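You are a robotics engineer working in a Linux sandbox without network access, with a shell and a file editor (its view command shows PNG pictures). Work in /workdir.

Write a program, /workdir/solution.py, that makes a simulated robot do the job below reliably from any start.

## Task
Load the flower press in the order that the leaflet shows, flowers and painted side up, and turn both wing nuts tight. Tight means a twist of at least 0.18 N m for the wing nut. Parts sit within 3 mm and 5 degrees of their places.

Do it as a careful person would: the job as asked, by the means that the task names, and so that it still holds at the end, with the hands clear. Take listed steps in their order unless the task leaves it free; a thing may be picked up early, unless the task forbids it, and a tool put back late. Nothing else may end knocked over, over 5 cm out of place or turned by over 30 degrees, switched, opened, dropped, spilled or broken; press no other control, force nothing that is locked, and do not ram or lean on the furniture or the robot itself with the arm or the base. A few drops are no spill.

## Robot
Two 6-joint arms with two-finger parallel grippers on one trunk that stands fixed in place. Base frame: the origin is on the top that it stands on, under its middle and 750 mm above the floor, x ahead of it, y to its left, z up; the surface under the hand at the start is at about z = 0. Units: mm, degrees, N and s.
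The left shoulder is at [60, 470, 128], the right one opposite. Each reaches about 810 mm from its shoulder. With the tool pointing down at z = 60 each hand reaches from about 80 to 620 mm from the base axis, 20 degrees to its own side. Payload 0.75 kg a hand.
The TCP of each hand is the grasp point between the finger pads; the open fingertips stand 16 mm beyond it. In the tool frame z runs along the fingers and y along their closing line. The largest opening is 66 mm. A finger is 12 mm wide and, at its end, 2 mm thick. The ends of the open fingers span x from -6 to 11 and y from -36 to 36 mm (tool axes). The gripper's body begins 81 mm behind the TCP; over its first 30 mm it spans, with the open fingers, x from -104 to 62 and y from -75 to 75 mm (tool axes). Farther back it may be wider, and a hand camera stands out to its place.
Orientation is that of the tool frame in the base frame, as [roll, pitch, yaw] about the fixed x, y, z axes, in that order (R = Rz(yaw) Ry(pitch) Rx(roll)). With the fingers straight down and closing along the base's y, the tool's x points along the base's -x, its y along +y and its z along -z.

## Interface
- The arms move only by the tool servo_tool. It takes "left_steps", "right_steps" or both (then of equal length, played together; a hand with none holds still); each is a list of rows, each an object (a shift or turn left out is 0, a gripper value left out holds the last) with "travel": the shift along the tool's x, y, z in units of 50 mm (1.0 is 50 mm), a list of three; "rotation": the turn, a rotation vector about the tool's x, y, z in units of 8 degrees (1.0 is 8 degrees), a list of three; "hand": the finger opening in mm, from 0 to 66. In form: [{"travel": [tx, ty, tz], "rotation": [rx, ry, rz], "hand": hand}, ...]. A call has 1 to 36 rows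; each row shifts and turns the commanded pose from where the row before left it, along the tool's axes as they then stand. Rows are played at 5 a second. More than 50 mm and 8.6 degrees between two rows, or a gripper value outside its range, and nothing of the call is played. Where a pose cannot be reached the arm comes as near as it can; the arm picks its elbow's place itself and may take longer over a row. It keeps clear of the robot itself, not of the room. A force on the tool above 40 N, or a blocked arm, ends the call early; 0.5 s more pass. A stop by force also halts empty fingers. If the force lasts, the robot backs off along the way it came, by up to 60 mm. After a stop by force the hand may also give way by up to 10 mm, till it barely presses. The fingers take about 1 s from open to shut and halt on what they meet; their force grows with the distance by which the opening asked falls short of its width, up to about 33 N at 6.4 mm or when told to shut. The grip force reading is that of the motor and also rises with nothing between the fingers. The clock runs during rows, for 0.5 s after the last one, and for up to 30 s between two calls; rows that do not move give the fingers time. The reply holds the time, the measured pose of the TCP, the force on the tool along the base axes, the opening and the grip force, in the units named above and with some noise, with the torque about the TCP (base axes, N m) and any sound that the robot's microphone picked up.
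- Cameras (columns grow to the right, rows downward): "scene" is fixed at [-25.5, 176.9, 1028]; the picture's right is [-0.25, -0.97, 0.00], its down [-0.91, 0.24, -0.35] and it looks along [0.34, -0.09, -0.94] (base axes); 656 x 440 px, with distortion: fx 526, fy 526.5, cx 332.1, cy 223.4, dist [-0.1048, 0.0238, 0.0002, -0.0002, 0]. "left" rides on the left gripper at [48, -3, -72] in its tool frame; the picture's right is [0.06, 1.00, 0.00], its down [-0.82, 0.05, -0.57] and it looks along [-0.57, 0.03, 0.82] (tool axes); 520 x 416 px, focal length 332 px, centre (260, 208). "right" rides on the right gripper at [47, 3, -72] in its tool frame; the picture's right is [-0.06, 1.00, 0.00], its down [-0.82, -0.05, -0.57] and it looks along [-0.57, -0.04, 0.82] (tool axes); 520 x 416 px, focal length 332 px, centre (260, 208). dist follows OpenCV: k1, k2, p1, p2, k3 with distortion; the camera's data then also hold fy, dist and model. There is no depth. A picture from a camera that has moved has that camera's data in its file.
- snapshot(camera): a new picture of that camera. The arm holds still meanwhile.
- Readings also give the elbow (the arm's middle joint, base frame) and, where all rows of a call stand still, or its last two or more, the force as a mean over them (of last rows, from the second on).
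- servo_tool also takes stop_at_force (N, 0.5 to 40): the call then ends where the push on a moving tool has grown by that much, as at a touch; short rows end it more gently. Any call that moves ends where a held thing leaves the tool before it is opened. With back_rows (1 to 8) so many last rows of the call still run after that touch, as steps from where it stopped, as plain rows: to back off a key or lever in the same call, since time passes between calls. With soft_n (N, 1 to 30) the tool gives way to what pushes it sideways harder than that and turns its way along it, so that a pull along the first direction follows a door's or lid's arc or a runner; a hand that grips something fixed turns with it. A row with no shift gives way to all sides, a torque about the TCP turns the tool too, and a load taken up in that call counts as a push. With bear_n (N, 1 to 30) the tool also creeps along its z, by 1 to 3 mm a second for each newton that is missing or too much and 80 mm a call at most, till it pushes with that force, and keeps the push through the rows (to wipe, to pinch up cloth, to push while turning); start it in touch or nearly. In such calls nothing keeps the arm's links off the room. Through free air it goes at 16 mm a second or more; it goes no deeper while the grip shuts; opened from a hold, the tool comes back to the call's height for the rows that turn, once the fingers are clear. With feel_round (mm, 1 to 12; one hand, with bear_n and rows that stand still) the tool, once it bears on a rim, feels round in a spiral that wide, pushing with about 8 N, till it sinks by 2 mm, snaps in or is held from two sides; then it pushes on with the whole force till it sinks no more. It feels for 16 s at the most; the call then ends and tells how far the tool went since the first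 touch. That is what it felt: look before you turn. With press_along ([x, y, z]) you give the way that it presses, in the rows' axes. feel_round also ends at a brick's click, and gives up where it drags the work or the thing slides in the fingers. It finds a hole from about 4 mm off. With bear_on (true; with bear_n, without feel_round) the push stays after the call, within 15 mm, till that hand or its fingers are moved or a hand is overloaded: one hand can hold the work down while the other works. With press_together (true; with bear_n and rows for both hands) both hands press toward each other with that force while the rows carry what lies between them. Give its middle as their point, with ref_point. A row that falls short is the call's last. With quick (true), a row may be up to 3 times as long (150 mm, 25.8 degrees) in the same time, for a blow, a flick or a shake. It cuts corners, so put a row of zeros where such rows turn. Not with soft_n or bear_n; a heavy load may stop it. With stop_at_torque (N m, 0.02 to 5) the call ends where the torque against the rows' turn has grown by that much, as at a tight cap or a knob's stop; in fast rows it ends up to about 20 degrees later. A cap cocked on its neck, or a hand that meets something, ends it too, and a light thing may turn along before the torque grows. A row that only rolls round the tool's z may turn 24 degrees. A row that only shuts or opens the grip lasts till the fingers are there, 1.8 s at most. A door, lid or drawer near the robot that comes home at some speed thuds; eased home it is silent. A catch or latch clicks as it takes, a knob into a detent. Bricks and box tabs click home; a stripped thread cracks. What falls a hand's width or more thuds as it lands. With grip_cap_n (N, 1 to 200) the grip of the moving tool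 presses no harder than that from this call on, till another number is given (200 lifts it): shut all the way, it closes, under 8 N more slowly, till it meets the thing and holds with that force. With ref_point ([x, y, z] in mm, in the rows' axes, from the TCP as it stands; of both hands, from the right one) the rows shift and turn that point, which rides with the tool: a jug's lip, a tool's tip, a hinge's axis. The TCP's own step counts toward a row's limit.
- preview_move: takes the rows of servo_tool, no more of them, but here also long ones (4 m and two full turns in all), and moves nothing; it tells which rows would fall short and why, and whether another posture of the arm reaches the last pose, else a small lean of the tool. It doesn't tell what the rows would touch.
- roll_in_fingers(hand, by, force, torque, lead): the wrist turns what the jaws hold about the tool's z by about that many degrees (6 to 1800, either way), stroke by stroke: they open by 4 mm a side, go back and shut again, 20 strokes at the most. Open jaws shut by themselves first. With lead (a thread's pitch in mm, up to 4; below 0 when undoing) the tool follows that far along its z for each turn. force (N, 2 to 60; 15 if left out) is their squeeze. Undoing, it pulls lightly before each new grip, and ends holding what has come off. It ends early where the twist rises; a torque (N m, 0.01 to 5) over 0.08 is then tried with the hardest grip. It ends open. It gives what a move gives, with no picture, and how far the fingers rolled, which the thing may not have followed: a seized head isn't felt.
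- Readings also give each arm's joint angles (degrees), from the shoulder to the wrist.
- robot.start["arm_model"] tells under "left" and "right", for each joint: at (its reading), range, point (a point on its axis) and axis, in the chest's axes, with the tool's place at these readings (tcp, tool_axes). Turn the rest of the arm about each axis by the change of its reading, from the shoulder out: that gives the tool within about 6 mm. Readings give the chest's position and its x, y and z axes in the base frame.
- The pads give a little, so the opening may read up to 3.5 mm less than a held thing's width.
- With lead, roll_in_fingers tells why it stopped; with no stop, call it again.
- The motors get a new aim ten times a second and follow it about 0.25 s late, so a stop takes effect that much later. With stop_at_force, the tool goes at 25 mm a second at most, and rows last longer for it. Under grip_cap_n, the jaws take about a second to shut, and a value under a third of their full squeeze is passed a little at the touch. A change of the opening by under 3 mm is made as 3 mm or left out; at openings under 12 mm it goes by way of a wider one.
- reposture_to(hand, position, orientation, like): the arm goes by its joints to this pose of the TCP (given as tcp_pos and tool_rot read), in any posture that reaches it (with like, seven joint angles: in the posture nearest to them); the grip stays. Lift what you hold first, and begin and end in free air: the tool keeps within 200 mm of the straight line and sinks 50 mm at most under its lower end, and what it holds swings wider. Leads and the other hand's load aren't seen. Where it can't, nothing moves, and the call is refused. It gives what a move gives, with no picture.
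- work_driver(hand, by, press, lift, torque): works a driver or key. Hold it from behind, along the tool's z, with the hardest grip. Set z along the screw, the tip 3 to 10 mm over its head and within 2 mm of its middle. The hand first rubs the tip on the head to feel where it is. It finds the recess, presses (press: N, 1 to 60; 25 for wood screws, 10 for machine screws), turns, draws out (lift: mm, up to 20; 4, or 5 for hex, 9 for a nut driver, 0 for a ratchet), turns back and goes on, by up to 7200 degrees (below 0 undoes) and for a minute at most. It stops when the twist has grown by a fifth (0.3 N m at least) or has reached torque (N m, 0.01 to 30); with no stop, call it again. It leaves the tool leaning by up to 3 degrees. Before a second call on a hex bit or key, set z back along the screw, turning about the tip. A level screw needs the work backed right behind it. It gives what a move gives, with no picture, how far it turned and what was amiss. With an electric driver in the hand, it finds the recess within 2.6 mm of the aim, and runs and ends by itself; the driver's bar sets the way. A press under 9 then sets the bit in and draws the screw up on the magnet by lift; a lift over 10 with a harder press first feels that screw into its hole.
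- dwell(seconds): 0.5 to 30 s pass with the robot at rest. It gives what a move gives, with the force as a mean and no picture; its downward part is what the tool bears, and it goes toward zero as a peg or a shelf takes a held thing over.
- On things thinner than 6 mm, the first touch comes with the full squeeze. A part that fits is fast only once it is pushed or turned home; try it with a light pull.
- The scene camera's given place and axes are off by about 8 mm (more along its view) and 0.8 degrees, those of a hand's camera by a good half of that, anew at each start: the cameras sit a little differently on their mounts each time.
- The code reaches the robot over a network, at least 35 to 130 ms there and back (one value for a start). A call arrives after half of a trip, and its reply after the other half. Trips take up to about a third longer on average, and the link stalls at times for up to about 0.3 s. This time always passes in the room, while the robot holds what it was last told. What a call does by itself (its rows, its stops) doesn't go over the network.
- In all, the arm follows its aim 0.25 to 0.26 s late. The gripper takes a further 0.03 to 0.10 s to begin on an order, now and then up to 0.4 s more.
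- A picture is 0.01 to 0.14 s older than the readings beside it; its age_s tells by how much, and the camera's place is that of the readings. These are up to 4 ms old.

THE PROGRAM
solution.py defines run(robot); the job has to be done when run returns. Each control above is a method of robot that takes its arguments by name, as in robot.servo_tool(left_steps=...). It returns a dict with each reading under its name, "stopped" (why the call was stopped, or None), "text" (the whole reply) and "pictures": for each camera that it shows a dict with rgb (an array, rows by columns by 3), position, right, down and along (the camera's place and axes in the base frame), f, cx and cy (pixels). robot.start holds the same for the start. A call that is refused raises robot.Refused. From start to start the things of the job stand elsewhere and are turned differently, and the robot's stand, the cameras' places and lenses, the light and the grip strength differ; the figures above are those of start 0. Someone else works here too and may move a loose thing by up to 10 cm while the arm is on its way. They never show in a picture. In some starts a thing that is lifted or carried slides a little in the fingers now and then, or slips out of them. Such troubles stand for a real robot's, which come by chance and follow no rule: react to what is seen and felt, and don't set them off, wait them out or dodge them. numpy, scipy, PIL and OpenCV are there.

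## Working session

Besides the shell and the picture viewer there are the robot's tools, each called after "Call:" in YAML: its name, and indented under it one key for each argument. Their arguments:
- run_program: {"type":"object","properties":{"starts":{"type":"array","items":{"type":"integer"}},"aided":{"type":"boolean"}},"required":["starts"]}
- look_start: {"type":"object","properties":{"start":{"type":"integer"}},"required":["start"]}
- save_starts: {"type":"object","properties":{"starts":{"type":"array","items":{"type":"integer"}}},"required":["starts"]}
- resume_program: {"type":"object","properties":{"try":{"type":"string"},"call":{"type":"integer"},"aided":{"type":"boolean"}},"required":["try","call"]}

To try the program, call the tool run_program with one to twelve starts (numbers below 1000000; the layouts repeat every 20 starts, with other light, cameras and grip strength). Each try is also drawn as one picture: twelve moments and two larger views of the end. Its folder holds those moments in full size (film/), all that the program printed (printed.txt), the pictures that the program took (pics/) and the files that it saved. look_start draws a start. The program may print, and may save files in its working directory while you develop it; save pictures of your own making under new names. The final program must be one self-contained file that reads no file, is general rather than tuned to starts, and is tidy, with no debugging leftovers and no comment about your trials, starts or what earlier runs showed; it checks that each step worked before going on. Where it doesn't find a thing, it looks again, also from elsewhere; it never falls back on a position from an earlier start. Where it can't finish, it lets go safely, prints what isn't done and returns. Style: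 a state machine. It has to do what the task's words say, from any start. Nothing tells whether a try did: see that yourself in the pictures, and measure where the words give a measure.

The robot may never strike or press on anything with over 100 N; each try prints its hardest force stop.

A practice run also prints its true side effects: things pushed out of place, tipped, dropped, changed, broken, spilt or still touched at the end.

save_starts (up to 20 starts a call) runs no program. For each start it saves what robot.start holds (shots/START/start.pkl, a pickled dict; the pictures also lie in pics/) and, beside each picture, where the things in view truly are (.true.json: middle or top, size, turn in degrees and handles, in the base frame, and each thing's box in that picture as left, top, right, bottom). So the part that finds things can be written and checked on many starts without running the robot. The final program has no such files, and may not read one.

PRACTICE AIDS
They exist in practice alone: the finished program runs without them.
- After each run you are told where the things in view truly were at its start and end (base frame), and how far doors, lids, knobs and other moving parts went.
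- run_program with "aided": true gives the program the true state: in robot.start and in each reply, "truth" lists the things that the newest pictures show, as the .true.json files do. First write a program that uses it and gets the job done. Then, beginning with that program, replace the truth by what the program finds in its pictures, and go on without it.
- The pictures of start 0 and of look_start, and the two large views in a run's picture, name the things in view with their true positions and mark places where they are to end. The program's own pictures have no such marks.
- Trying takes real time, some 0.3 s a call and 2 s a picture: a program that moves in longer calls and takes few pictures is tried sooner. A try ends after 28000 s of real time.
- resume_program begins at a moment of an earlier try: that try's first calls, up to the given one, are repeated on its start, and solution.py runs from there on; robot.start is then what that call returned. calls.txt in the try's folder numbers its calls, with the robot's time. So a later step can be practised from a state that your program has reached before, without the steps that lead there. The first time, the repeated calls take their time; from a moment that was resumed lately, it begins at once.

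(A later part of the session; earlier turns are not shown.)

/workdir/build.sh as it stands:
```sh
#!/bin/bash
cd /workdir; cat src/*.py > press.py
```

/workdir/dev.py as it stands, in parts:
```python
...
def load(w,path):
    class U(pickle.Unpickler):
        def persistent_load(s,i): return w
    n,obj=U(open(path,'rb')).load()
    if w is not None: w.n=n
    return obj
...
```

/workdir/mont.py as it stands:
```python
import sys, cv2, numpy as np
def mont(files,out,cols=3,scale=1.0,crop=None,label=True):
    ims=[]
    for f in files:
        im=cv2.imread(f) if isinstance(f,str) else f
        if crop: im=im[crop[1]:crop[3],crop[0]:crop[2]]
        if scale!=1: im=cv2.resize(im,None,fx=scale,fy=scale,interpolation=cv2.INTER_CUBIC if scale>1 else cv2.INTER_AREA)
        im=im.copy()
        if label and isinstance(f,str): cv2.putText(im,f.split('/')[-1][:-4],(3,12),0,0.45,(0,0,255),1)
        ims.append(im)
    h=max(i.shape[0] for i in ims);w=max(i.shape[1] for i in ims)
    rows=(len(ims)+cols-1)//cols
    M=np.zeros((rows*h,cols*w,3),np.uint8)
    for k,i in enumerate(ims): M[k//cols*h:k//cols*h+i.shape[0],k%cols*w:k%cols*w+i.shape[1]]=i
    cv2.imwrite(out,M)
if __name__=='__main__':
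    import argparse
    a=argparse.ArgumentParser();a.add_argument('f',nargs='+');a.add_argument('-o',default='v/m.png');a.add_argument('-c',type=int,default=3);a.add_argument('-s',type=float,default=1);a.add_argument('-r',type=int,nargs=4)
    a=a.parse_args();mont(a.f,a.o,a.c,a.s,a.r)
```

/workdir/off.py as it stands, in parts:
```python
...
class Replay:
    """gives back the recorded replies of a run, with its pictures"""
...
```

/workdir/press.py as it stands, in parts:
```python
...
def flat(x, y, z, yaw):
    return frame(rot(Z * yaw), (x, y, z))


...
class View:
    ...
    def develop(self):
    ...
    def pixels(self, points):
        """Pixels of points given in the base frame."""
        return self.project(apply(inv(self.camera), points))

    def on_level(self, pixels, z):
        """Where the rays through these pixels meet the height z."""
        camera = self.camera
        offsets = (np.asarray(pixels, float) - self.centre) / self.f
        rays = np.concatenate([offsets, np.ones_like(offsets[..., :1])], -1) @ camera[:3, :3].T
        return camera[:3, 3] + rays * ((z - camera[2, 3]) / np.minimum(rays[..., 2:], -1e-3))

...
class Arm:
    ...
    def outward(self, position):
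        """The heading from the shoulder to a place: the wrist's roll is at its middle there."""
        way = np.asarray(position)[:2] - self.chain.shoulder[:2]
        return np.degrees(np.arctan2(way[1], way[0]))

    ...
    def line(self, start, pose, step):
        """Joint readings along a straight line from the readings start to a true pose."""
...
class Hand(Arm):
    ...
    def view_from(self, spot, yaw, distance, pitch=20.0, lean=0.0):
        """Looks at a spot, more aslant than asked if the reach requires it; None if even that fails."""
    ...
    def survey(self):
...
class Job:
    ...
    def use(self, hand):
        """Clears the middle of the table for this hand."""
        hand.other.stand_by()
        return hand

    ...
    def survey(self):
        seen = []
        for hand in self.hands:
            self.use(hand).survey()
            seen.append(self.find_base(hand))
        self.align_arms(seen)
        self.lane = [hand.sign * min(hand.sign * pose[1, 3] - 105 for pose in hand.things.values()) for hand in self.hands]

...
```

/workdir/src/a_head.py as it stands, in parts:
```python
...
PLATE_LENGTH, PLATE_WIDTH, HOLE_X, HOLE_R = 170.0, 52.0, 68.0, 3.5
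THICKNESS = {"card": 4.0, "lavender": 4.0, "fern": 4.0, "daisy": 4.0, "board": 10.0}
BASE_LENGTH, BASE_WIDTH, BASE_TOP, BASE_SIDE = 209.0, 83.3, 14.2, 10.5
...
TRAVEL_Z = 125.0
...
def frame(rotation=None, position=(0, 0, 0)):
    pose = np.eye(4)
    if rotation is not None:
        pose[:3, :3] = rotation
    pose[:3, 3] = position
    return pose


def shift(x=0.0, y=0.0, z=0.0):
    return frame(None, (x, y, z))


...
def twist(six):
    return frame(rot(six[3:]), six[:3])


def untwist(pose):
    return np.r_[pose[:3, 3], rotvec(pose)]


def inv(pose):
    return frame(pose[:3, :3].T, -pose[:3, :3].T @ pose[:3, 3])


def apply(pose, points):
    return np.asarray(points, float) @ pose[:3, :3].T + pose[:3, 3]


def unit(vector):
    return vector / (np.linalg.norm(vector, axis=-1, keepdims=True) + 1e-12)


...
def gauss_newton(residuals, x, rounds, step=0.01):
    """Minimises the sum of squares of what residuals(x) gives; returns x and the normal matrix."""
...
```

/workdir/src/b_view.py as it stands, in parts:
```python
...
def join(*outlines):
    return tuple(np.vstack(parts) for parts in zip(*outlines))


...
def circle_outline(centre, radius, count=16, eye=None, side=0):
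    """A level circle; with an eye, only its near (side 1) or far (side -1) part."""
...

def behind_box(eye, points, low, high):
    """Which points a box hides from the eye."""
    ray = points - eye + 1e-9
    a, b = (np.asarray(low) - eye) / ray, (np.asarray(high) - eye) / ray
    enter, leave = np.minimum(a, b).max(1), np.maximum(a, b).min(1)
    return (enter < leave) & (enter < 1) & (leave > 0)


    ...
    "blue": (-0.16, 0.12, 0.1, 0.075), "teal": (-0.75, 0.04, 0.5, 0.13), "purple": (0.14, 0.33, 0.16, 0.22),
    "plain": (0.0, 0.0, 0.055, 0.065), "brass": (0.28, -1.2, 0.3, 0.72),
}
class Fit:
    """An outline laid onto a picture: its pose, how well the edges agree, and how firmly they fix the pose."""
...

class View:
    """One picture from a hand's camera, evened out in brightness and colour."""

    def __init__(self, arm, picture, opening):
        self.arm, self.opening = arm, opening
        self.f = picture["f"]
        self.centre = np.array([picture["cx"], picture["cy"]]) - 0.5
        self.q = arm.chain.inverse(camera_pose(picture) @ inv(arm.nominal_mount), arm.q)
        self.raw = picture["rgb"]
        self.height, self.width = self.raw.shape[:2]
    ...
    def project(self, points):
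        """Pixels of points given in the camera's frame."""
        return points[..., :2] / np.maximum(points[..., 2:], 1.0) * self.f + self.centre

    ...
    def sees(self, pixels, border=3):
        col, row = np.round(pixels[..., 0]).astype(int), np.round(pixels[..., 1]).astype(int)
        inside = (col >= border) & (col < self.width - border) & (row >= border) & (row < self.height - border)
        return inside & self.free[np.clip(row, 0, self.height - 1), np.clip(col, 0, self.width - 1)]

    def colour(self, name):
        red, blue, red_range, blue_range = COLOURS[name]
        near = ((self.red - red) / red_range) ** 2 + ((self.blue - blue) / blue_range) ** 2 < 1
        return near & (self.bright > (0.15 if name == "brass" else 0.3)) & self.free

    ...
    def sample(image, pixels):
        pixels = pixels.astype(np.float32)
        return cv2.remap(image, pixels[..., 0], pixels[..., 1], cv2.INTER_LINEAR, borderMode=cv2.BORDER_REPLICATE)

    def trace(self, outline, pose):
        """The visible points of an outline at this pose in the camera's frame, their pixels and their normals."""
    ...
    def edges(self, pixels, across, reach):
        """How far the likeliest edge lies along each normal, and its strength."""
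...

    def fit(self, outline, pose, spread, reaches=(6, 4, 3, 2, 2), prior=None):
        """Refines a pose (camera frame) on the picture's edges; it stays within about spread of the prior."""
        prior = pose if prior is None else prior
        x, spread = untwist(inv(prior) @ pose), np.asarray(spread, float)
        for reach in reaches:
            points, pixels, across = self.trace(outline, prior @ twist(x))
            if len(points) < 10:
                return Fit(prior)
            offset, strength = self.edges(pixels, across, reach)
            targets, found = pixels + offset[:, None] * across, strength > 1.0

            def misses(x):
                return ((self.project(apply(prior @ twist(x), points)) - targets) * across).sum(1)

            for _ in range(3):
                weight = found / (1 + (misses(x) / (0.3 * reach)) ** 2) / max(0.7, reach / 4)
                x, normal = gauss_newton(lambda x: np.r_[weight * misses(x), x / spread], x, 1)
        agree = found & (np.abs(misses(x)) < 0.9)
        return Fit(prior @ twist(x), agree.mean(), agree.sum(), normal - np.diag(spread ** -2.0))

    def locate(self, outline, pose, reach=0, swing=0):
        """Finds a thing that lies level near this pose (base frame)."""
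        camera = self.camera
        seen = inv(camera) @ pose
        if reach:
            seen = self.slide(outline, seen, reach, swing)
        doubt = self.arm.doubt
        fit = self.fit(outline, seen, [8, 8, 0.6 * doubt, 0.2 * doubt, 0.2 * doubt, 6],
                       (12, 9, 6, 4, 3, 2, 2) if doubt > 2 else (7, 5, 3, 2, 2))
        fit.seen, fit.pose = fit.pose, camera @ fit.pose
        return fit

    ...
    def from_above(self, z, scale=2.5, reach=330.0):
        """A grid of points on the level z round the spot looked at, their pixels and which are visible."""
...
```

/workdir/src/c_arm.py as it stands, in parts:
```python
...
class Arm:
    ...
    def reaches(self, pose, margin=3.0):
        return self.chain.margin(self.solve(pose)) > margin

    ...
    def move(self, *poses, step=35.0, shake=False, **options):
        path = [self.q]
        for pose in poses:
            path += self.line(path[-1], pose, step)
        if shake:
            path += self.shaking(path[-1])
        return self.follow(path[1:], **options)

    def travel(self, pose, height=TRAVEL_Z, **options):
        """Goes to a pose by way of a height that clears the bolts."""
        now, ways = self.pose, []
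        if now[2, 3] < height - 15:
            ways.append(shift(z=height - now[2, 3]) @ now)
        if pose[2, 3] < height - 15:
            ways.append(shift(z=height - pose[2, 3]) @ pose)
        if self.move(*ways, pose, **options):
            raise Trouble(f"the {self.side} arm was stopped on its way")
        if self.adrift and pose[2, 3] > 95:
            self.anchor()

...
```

```bash
cd /workdir && cat > t8.py <<'E'
from off import *
import dev
for s in (0,1,9,10,11,12,15,16):
    w=Replay(f'runs/020_start{s}'); J=Job(w); data=[]
    try:
      for h,spots in ((J.left,[(350,420),(450,400)]),(J.right,[(300,-400),(430,-420),(540,-420),(540,-270)])):
        J.use(h).survey(); seen={}
        for x,y in spots:
            v=h.view_from((x,y,10),h.outward((x,y)),270,20)
            if v:
                data.append(('over',v,w.truth))
                for t in w.truth:
                    if any(k in t['name'] for k in (('spacer',) if h.sign>0 else ('nut','washer'))): seen[tuple(t['centre'])]=t
        for c,t in seen.items():
            for sw in ((0,70,-70) if 'nut' in t['name'] else (0,)):
                if c[0]>480 and sw>0 and c[1]>-380: sw=-35
                v=h.view_from(c,h.outward(c)+sw,160,20)
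                if v: data.append((t,v,w.truth))
    except (End,Trouble) as e: print(s,e)
    for _,v,_ in data: v.lab=v.rgb=v.red=v.blue=v.bright=v.free=None
    J.link.robot=None
    pickle.dump((J,data),open(f'small{s}.pkl','wb')); print(s,len(data))
E
python3 t8.py; cat > t9.py <<'E'
from off import *
import sys
ims=[]
for s in (0,1,9,10,11,12,15,16):
    J,data=pickle.load(open(f'small{s}.pkl','rb'))
    for t,v,_ in data:
        if t!='over' and sys.argv[1] in t['name']:
            v.develop(); u=np.round(v.pixels(np.array(t['centre'],float))).astype(int)
            im=cv2.copyMakeBorder(np.clip(v.rgb[...,::-1]*255,0,255).astype(np.uint8),60,60,60,60,0)[u[1]+10:u[1]+110,u[0]+10:u[0]+110]
            im=cv2.resize(im,None,fx=2,fy=2,interpolation=cv2.INTER_CUBIC)
            cv2.putText(im,f"{s} t{t['tilt']} y{t['yaw']:.0f} z{t['centre'][2]:.0f}",(2,14),0,.5,(0,0,255)); ims.append(im)
while len(ims)%8: ims.append(ims[0]*0)
cv2.imwrite('v/m.png',np.vstack([np.hstack(ims[i:i+8]) for i in range(0,len(ims),8)]))
E
python3 t9.py nut
```

```text
0 the right hand cannot reach [ 543. -213.  125.]
0 13
1 16
9 16
10 the right hand cannot reach [ 608. -414.  125.]
10 13
11 16
12 the right hand cannot reach [ 549. -329.  125.]
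12 13
15 16
16 16
```

View /workdir/v/m.png

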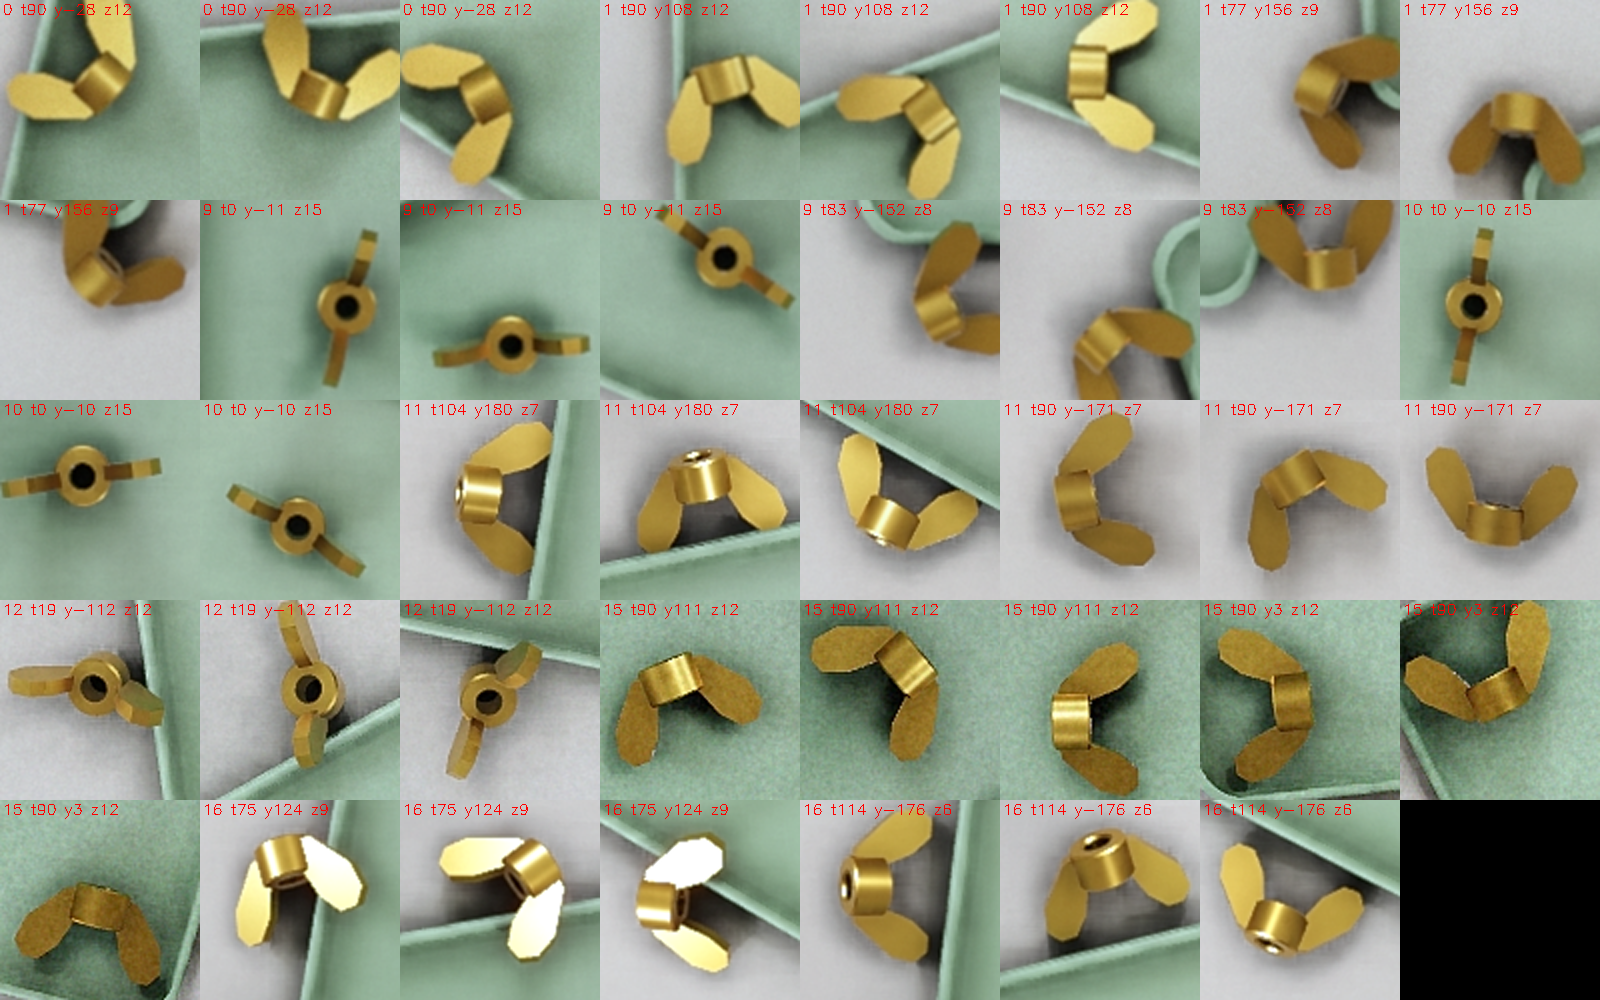

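```bash
cd /workdir && python3 t9.py spacer && cp v/m.png v/a.png && python3 t9.py washer && python3 -c "
import cv2,numpy as np
cv2.imwrite('v/m.png',np.vstack([cv2.imread('v/a.png'),cv2.imread('v/m.png')]))"
```

```text
(no output)
```

View /workdir/v/m.png

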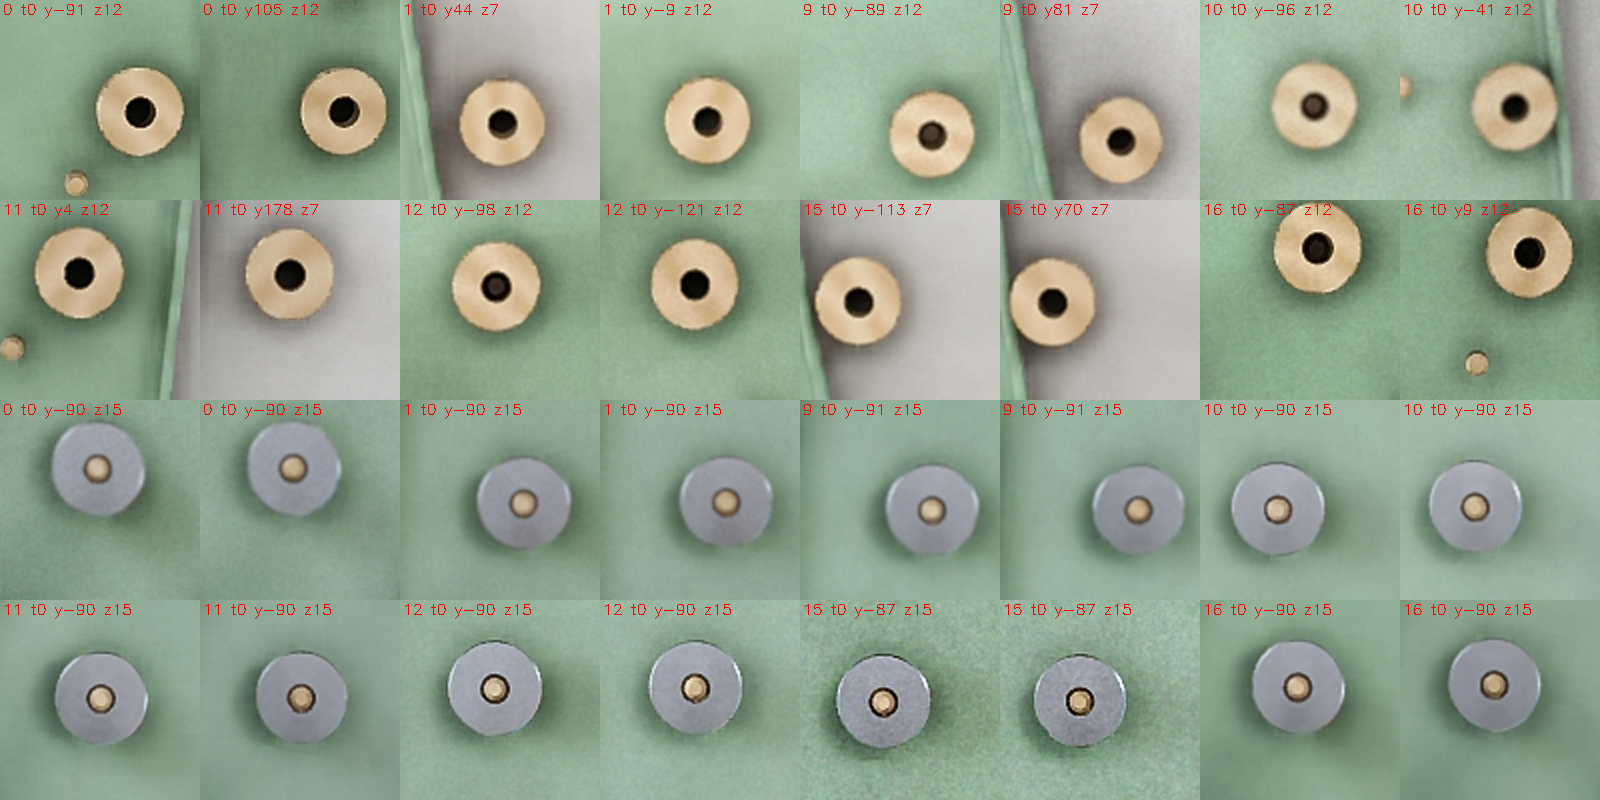

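```bash
cd /workdir && python3 - <<'E'
s=open('src/b_view.py').read()
a=s.index('    def fit(self, outline'); b=s.index('    def locate(self')
s=s[:a]+'''    def fit(self, outline, pose, spread, reaches=(6, 4, 3, 2, 2), prior=None):
        """Refines a pose given in the camera's frame."""
        return fit_outline([(self, np.eye(4))], outline, pose, spread, reaches, prior)

'''+s[b:]
s=s.replace('''class View:
''','''def fit_outline(sights, outline, pose, spread, reaches=(6, 4, 3, 2, 2), prior=None):
    """Refines a pose on the edges of one or more views; it stays within about spread of the prior.

    Each sight is a view and the transform that takes the pose into that view's camera frame.
    """
    prior = pose if prior is None else prior
    x, spread = untwist(inv(prior) @ pose), np.asarray(spread, float)
    for reach in reaches:
        traces, found = [], []
        for view, into in sights:
            points, pixels, across = view.trace(outline, into @ prior @ twist(x))
            if len(points) < 10:
                return Fit(prior)
            offset, strength = view.edges(pixels, across, reach)
            traces.append((view, into @ prior, points, pixels + offset[:, None] * across, across))
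            found = np.r_[found, strength > 1.0]

        def misses(x):
            return np.concatenate([((view.project(apply(start @ twist(x), points)) - targets) * across).sum(1)
                                   for view, start, points, targets, across in traces])

        for _ in range(3):
            weight = found / (1 + (misses(x) / (0.3 * reach)) ** 2) / max(0.7, reach / 4)
            x, normal = gauss_newton(lambda x: np.r_[weight * misses(x), x / spread], x, 1)
    agree = found * (np.abs(misses(x)) < 0.45 * max(2, reaches[-1]))
    return Fit(prior @ twist(x), agree.mean(), agree.sum(), normal - np.diag(spread ** -2.0))


def triangulate(views, outline, pose, spread, reaches):
    """Refines a pose in the base frame on several views at once."""
    return fit_outline([(view, inv(view.camera)) for view in views], outline, pose, spread, reaches)


class View:
''')
s=s.replace('''def behind_box(''','''def ring_outline(kind):
    """A spacer or a washer whose top is at z = 0."""
    radius, height = RING_RADIUS[kind], THICKNESS[kind]

    def outline(eye):
        return join(circle_outline(0 * Z, radius, 48, eye, -1), circle_outline(-height * Z, radius, 48, eye, 1),
                    circle_outline(0 * Z, HOLE_R, 20))
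    return outline


def behind_box(''')
s=s.replace('''"brass": (0.28, -1.2, 0.3, 0.72),''','''"brass": (0.28, -1.2, 0.3, 0.72), "steel": (0.0, 0.06, 0.08, 0.12),''')
s+='''
    def rings(self, kind, z):
        """Fits of the spacers or washers in view whose tops lie at about this height."""
        grid, pixels, visible = self.from_above(z, 1.0, 230.0)
        lab, radius = self.sample(self.lab, pixels), RING_RADIUS[kind]
        tint = self.sample(self.colour("tan" if kind == "spacer" else "steel").astype(np.float32), pixels) * visible
        face, rim, bore = np.zeros((3, *visible.shape), np.float32)
        for angle in np.arange(12) * np.pi / 6:
            def at(image, distance):
                return np.roll(image, np.round(distance * np.array([np.sin(angle), np.cos(angle)])).astype(int), (0, 1))
            face += at(tint, 7) / 12
            rim += np.minimum(np.linalg.norm(at(lab, radius + 2.5) - at(lab, radius - 2.5), axis=2) / 9, 1) / 12
            bore += np.minimum(np.linalg.norm(at(lab, 6) - at(lab, 2), axis=2) / 12, 1) / 12
        score, fits = face * rim * bore, []
        while score.max() > 0.3 and len(fits) < 6:
            spot = grid[np.unravel_index(score.argmax(), score.shape)]
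            score[np.linalg.norm(grid - spot, axis=2) < 16] = 0
            fit = self.fit(ring_outline(kind), inv(self.camera) @ shift(*spot), (3, 3, 3, 1, 1, 1), (4, 3, 2, 2))
            fit.pose = self.camera @ fit.pose
            fits.append(fit)
        return fits
'''
open('src/b_view.py','w').write(s)
s=open('src/a_head.py').read()
s=s.replace('"board": 10.0}','"board": 10.0, "spacer": 13.0, "washer": 2.0}\nRING_RADIUS = {"spacer": 10.0, "washer": 11.0}')
open('src/a_head.py','w').write(s)
s=open('src/c_arm.py').read()
a=s.index('    def travel(self'); b=s.index('        if self.move(*ways, pose')
s=s[:a]+'''    def raised(self, pose, height):
        """A pose lifted to this height, and drawn toward the shoulder as far as the reach requires."""
        pose = shift(z=height - pose[2, 3]) @ pose
        inward = unit((self.chain.shoulder - pose[:3, 3]) * [1, 1, 0])
        return next((shift(*inward * way) @ pose for way in range(0, 120, 8)
                     if self.reaches(shift(*inward * way) @ pose)), pose)

    def travel(self, pose, height=TRAVEL_Z, **options):
        """Goes to a pose by way of a height that clears the bolts."""
        ways = [self.raised(end, height) for end in (self.pose, pose) if end[2, 3] < height - 15]
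'''+s[b:]
open('src/c_arm.py','w').write(s)
E
./build.sh; cat > t10.py <<'E'
from off import *
for s in (0,1,9,10,11,12,15,16):
    J,data=pickle.load(open(f'small{s}.pkl','rb'))
    for t,v,truth in data:
        if t!='over' and 'nut' in t['name']: continue
        v.develop(); kind='spacer' if v.arm.sign>0 else 'washer'
        t0=time.time(); fs=v.rings(kind,16); dt=time.time()-t0
        tr=[np.array([*a['centre'][:2],a['foot_top_z'][1]]) for a in truth if kind in a['name']]
        vis=[p for p in tr if v.sees(v.pixels(p),15)]
        out=[]
        for f in fs:
            d=min((f.pose[:3,3]-p for p in tr),key=np.linalg.norm,default=np.ones(3)*99)
            out.append(f"{'OK ' if np.linalg.norm(d)<15 else 'BAD'} dz{d[2]:.1f} {f.share:.2f}/{f.count:.0f}")
        print(s,kind,'over' if t=='over' else 'near',len(vis),'|',' | '.join(out))
print(dt)
E
python3 t10.py
```

```text
0 spacer over 2 | OK  dz-4.5 0.94/64 | OK  dz-6.0 0.96/65 | BAD dz-2.2 0.24/16 | BAD dz-2.4 0.31/18 | BAD dz-1.1 0.38/21 | BAD dz-1.8 0.22/15
0 spacer over 1 | OK  dz-4.7 0.91/62 | BAD dz-2.4 0.21/14
0 spacer near 2 | OK  dz-3.2 1.00/68 | OK  dz-2.3 1.00/68 | BAD dz-2.4 0.22/15
0 spacer near 2 | OK  dz-2.3 1.00/68 | OK  dz-2.6 1.00/68 | BAD dz-1.8 0.15/10
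0 washer over 2 | OK  dz-3.7 1.00/68 | OK  dz-2.6 0.96/65 | BAD dz-0.2 0.46/31 | BAD dz-1.6 0.53/36 | BAD dz1.0 0.53/36 | BAD dz0.4 0.25/17
0 washer over 0 | BAD dz1.5 0.43/29 | BAD dz0.6 0.41/28 | BAD dz0.6 0.40/27 | BAD dz-0.4 0.19/10 | BAD dz0.5 0.37/25 | BAD dz0.4 0.24/16
0 washer over 0 | 
0 washer over 0 | BAD dz1.5 0.32/22 | BAD dz-0.7 0.28/19 | BAD dz-0.7 0.35/24 | BAD dz1.0 0.32/22 | BAD dz-1.0 0.32/22
0 washer near 2 | OK  dz-2.3 0.97/66 | OK  dz-2.3 0.97/66 | BAD dz-0.9 0.34/23 | BAD dz0.1 0.41/28 | BAD dz0.6 0.35/24 | BAD dz-0.8 0.43/29
0 washer near 2 | OK  dz-3.6 0.99/67 | BAD dz0.5 0.27/15 | BAD dz-0.9 0.37/25 | BAD dz-0.5 0.49/33 | BAD dz-0.3 0.32/22 | BAD dz1.6 0.43/29
1 spacer over 2 | OK  dz-3.6 0.94/64 | OK  dz-0.8 0.88/60 | BAD dz-2.2 0.31/21 | BAD dz-2.3 0.29/17
1 spacer over 1 | OK  dz0.1 0.65/44 | BAD dz-2.9 0.26/18 | BAD dz-2.2 0.19/13
1 spacer near 1 | OK  dz-3.0 0.97/66
1 spacer near 1 | OK  dz-2.4 1.00/68 | BAD dz-2.3 0.20/11 | BAD dz-0.8 0.24/16 | BAD dz-2.5 0.20/12
1 washer over 2 | OK  dz-4.0 1.00/68 | OK  dz-2.3 0.97/66 | BAD dz0.4 0.47/32 | BAD dz0.7 0.41/28 | BAD dz0.8 0.38/26 | BAD dz0.9 0.41/28
1 washer over 0 | BAD dz1.4 0.38/26 | BAD dz2.3 0.56/38 | BAD dz0.0 0.35/24 | BAD dz1.2 0.41/28 | BAD dz0.4 0.38/26 | BAD dz1.6 0.34/23
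1 washer over 0 | BAD dz1.3 0.28/19
1 washer over 0 | BAD dz0.2 0.31/21 | BAD dz-0.6 0.18/12
1 washer near 2 | OK  dz-3.0 0.96/65 | OK  dz-2.3 0.78/53 | BAD dz2.0 0.29/17 | BAD dz0.5 0.37/25 | BAD dz-0.2 0.34/23 | BAD dz-0.3 0.33/13
1 washer near 1 | OK  dz-1.2 0.91/62 | BAD dz0.6 0.47/32 | BAD dz0.4 0.38/26 | OK  dz-1.1 1.00/45 | BAD dz0.1 0.46/26 | BAD dz0.2 0.18/9
9 spacer over 2 | OK  dz-5.0 0.94/64 | OK  dz-1.1 0.74/50 | BAD dz-2.9 0.37/20 | BAD dz-1.4 0.40/27
9 spacer over 1 | OK  dz0.9 0.57/39 | BAD dz-2.2 0.29/20 | BAD dz2.5 0.30/17
9 spacer near 1 | OK  dz-3.6 0.94/64 | BAD dz-2.3 0.24/16
9 spacer near 1 | OK  dz-2.5 0.93/63
9 washer over 2 | OK  dz-4.4 1.00/68 | OK  dz-1.2 0.75/51 | BAD dz0.9 0.44/30 | BAD dz0.8 0.46/31 | BAD dz-1.1 0.56/38 | BAD dz0.8 0.44/30
9 washer over 0 | BAD dz1.2 0.38/26 | BAD dz2.4 0.59/40 | BAD dz1.2 0.35/24 | BAD dz-0.3 0.12/6 | BAD dz0.4 0.34/23 | BAD dz1.6 0.38/26
9 washer over 0 | BAD dz-0.0 0.15/10 | BAD dz-0.6 0.29/20
9 washer over 0 | BAD dz-0.1 0.38/26 | BAD dz-0.8 0.47/32 | BAD dz0.6 0.34/21 | BAD dz-1.6 0.37/25 | BAD dz-0.3 0.15/10 | BAD dz0.2 0.24/16
9 washer near 2 | OK  dz-1.8 0.91/62 | OK  dz-1.4 0.68/46 | BAD dz-0.7 0.41/28 | BAD dz0.4 0.33/18 | BAD dz-0.5 0.31/21 | BAD dz0.3 0.18/7
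9 washer near 1 | OK  dz-1.7 0.90/61 | OK  dz-2.7 0.98/52 | BAD dz0.3 0.35/19 | BAD dz0.1 0.32/16 | BAD dz-0.9 0.25/14 | BAD dz-0.5 0.29/20
10 spacer over 2 | OK  dz-2.6 0.72/49 | OK  dz-4.6 0.88/60 | BAD dz-2.4 0.25/17
10 spacer over 1 | OK  dz-6.3 0.78/53 | BAD dz-2.2 0.31/18 | BAD dz-2.6 0.37/25
10 spacer near 2 | OK  dz-2.5 1.00/68 | OK  dz-4.5 0.94/64 | BAD dz-3.0 0.22/15 | BAD dz-2.1 0.18/12 | BAD dz-2.1 0.39/20
10 spacer near 1 | OK  dz-2.1 0.84/57 | BAD dz-3.5 0.19/13
10 washer over 2 | OK  dz-5.8 1.00/68 | OK  dz-4.9 0.97/66 | BAD dz-0.0 0.44/30 | BAD dz0.3 0.46/31 | BAD dz0.2 0.47/24 | BAD dz-0.7 0.40/27
10 washer over 0 | BAD dz-0.3 0.47/32 | BAD dz-0.7 0.41/28 | BAD dz-0.2 0.43/29 | BAD dz-0.0 0.40/27 | BAD dz0.9 0.31/21 | BAD dz1.1 0.37/20
10 washer over 0 | BAD dz1.2 0.25/17 | BAD dz0.2 0.35/24
10 washer over 0 | BAD dz1.1 0.22/15 | BAD dz-0.4 0.43/29 | BAD dz-0.6 0.49/33 | BAD dz-0.9 0.35/24 | BAD dz-1.2 0.50/34 | BAD dz-0.1 0.37/25
10 washer near 2 | OK  dz-2.9 0.93/63 | OK  dz-1.4 0.85/58 | BAD dz-0.6 0.31/20 | BAD dz-1.0 0.43/25 | BAD dz-1.4 0.51/35 | BAD dz-0.2 0.37/25
10 washer near 1 | OK  dz-2.2 0.88/60 | BAD dz1.4 0.47/32 | BAD dz0.1 0.43/29 | OK  dz-1.4 0.98/42 | BAD dz0.2 0.38/22 | BAD dz-0.1 0.29/20
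11 spacer over 2 | OK  dz-4.6 1.00/68 | OK  dz-1.9 0.96/65 | BAD dz-2.8 0.26/18
11 spacer over 0 | BAD dz-2.4 0.26/18
11 spacer near 2 | OK  dz-1.8 1.00/68 | OK  dz4.0 0.19/10 | BAD dz-2.2 0.16/11
11 spacer near 1 | OK  dz-1.4 1.00/68
11 washer over 2 | OK  dz-5.2 1.00/68 | OK  dz-4.3 0.96/65 | BAD dz0.6 0.49/33 | BAD dz1.7 0.57/39 | BAD dz1.0 0.41/28 | BAD dz2.0 0.37/25
11 washer over 0 | BAD dz0.2 0.49/33 | BAD dz0.8 0.31/16 | BAD dz-0.4 0.35/24 | BAD dz1.5 0.62/42 | BAD dz1.2 0.43/29 | BAD dz-0.5 0.38/23
11 washer over 0 | 
11 washer over 0 | BAD dz0.2 0.29/20
11 washer near 2 | OK  dz-1.1 0.84/57 | OK  dz-3.4 0.96/65 | BAD dz-1.0 0.35/24 | BAD dz0.8 0.32/22 | BAD dz0.1 0.31/21 | BAD dz0.2 0.36/20
11 washer near 1 | OK  dz-2.1 0.87/59 | BAD dz-0.2 0.38/26 | BAD dz-0.5 0.32/22 | BAD dz0.1 0.12/6 | BAD dz-1.0 0.44/30 | OK  dz-3.3 0.86/42
12 spacer over 2 | OK  dz-5.0 0.84/57 | OK  dz-6.3 0.88/60 | BAD dz-1.9 0.19/11 | BAD dz-1.6 0.26/18 | BAD dz-2.7 0.19/12 | BAD dz-2.7 0.26/15
12 spacer over 0 | BAD dz-2.5 0.32/22 | BAD dz-2.1 0.21/13
12 spacer near 2 | OK  dz-3.4 0.99/67 | OK  dz-2.2 1.00/68 | BAD dz-1.5 0.10/6 | BAD dz-1.6 0.29/16 | BAD dz-3.5 0.15/10 | BAD dz-2.1 0.22/15
12 spacer near 2 | OK  dz-1.3 1.00/68 | OK  dz-2.4 1.00/49
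12 washer over 2 | OK  dz-4.8 1.00/68 | OK  dz-5.5 1.00/68 | BAD dz-0.5 0.41/28 | BAD dz-0.8 0.53/36 | BAD dz0.8 0.38/22 | BAD dz-0.8 0.53/36
12 washer over 0 | BAD dz0.1 0.53/36 | BAD dz-0.2 0.45/28 | BAD dz0.2 0.43/29 | BAD dz-0.5 0.40/27 | BAD dz-0.5 0.38/26 | BAD dz0.5 0.38/15
12 washer over 0 | BAD dz0.4 0.27/14 | BAD dz-0.1 0.26/16 | BAD dz-0.4 0.40/27
12 washer over 0 | BAD dz-0.0 0.40/27 | BAD dz-0.2 0.49/33 | BAD dz-0.9 0.43/29 | BAD dz-0.1 0.40/21 | BAD dz0.3 0.44/30 | BAD dz-1.0 0.44/30
12 washer near 2 | OK  dz-2.7 0.87/59 | OK  dz-1.3 0.90/61 | BAD dz-0.1 0.46/30 | BAD dz0.2 0.51/35 | BAD dz0.1 0.43/29 | BAD dz-0.5 0.31/17
12 washer near 1 | OK  dz-1.7 0.87/59 | BAD dz-0.4 0.23/14 | BAD dz-0.3 0.31/20 | OK  dz-0.3 0.86/30 | BAD dz-0.1 0.22/10 | BAD dz-0.7 0.18/12
15 spacer over 2 | OK  dz-1.6 0.93/63 | OK  dz-2.1 0.90/61 | BAD dz2.3 0.29/20
15 spacer over 1 | OK  dz-0.9 0.99/67 | BAD dz2.9 0.37/20 | BAD dz2.5 0.27/17 | BAD dz2.6 0.21/14
15 spacer near 2 | OK  dz-2.2 1.00/68 | OK  dz-1.2 1.00/68
15 spacer near 1 | OK  dz-1.3 1.00/68
15 washer over 2 | OK  dz-5.2 0.99/67 | OK  dz-5.1 0.93/63 | BAD dz-0.1 0.50/34 | BAD dz-0.2 0.40/27 | BAD dz1.0 0.60/41 | BAD dz-1.0 0.43/29
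15 washer over 0 | BAD dz-1.0 0.63/43 | BAD dz0.6 0.60/41 | BAD dz0.1 0.44/30 | BAD dz1.0 0.44/30 | BAD dz0.8 0.32/22 | BAD dz-1.0 0.47/32
15 washer over 0 | BAD dz-0.7 0.38/24 | BAD dz-0.5 0.40/27 | BAD dz-0.2 0.53/36 | BAD dz-0.2 0.54/37
15 washer over 0 | BAD dz-0.2 0.50/34 | BAD dz-0.9 0.47/26 | BAD dz-1.4 0.56/38 | BAD dz-0.5 0.38/26 | BAD dz0.1 0.57/39 | BAD dz-0.7 0.44/30
15 washer near 2 | OK  dz-1.9 0.85/58 | OK  dz-4.2 0.79/54 | BAD dz-0.4 0.53/34 | BAD dz-0.2 0.44/30 | BAD dz0.7 0.25/17 | BAD dz0.0 0.63/26
15 washer near 1 | OK  dz-1.3 0.85/58 | OK  dz-1.5 0.93/38 | BAD dz-1.5 0.47/24 | BAD dz0.0 0.41/14
16 spacer over 2 | OK  dz-5.5 0.91/62 | OK  dz-5.3 1.00/68 | BAD dz-2.8 0.43/29 | BAD dz-2.2 0.26/18 | BAD dz-2.8 0.28/16
16 spacer over 0 | BAD dz-1.8 0.38/26 | BAD dz-2.8 0.35/24
16 spacer near 2 | OK  dz-2.4 1.00/68 | OK  dz-3.5 1.00/68 | BAD dz-2.8 0.25/14
16 spacer near 1 | OK  dz-3.0 1.00/68 | BAD dz-3.2 0.26/17
16 washer over 2 | OK  dz-4.6 1.00/68 | OK  dz-3.7 0.96/65 | BAD dz0.3 0.59/40 | BAD dz1.1 0.38/26 | BAD dz1.2 0.40/27 | BAD dz0.4 0.49/30
16 washer over 0 | BAD dz0.2 0.49/33 | BAD dz-1.1 0.41/28 | BAD dz2.0 0.72/41 | BAD dz0.7 0.32/13 | BAD dz0.5 0.38/26 | BAD dz0.3 0.34/23
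16 washer over 0 | 
16 washer over 0 | BAD dz-0.4 0.28/19 | BAD dz-0.4 0.46/31
16 washer near 2 | OK  dz-3.3 0.96/65 | OK  dz-1.6 0.88/60 | BAD dz0.1 0.26/18 | BAD dz1.3 0.32/22 | BAD dz-0.2 0.35/24 | BAD dz-0.9 0.41/28
16 washer near 2 | OK  dz-1.1 0.87/59 | BAD dz0.2 0.25/15 | BAD dz0.5 0.35/24 | BAD dz-0.7 0.49/33 | OK  dz-1.9 0.88/36 | BAD dz0.3 0.29/20
0.18735146522521973
```

```bash
cd /workdir && cat > t11.py <<'E'
from off import *
res={'spacer':[],'washer':[]}; wings=[]
for s in (0,1,9,10,11,12,15,16):
    J,data=pickle.load(open(f'small{s}.pkl','rb'))
    for t,v,truth in data:
        if t=='over': continue
        v.develop()
        if 'nut' in t['name']:
            if t['tilt']==90:
                z=t['centre'][2]-1.2+1.5
                st=np.arange(-30,30,.1); g=np.dstack([*np.meshgrid(st,st),np.full((600,600),z)])
                T=flat(*t['centre'][:2],0,t['yaw'])
                px=v.pixels(apply(T,g)); im=v.sample(v.rgb,px); m=v.sample(v.colour('brass').astype(np.float32),px)>.5
                c=np.argwhere(m); mid=(c.min(0)+c.max(0))/2; T=T@shift((mid[1]-300)/10,(mid[0]-300)/10)
                px=v.pixels(apply(T,g)); wings.append(v.sample(v.rgb,px)[150:450,70:530]); print(s,t['yaw'],(c.max(0)-c.min(0))/10)
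            continue
        kind='spacer' if v.arm.sign>0 else 'washer'
        f=min(v.rings(kind,16),key=lambda f:np.linalg.norm(f.pose[:2,3]-t['centre'][:2]))
        z=t['foot_top_z'][1]-1.2; c=v.on_level(v.pixels(f.pose[:3,3]),z); out=[]
        for r in (RING_RADIUS[kind],3.5):
            pts,px,ac=v.trace(lambda e:circle_outline(0*Z,r,40),inv(v.camera)@shift(*c)); o,st=v.edges(px,ac,2)
            out.append(np.mean(np.linalg.norm(v.on_level(px+o[:,None]*ac,z)-c,axis=1)))
        res[kind].append(out)
for k in res: print(k,np.mean(res[k],0),np.std(res[k],0))
ims=[np.clip(w[...,::-1]*255,0,255).astype(np.uint8).copy() for w in wings[:12]]
for im in ims:
    for x in range(30,460,50): cv2.line(im,(x,0),(x,300),(255,0,0),1)
    for y in range(0,300,50): cv2.line(im,(0,y),(460,y),(255,0,0),1)
cv2.imwrite('v/m.png',np.vstack([np.hstack(ims[i:i+3]) for i in (0,6,9)]))
E
python3 t11.py
```

```text
0 -28.0 [20.  31.7]
0 -28.0 [20.3 31.6]
0 -28.0 [20.3 34. ]
1 108.0 [20.8 33.2]
1 108.0 [20.9 33.2]
1 108.0 [13.9 13. ]
11 -171.0 [20.3 35.7]
11 -171.0 [20.  35.6]
11 -171.0 [20.5 35.7]
15 111.0 [20.5 36.5]
15 111.0 [20.4 36.2]
15 111.0 [20.4 36.1]
15 3.0 [20.6 36.2]
15 3.0 [21.4 36.3]
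15 3.0 [20.9 36.4]
spacer [9.98 3.33] [0.04 0.11]
washer [10.87  3.43] [0.04 0.03]
```

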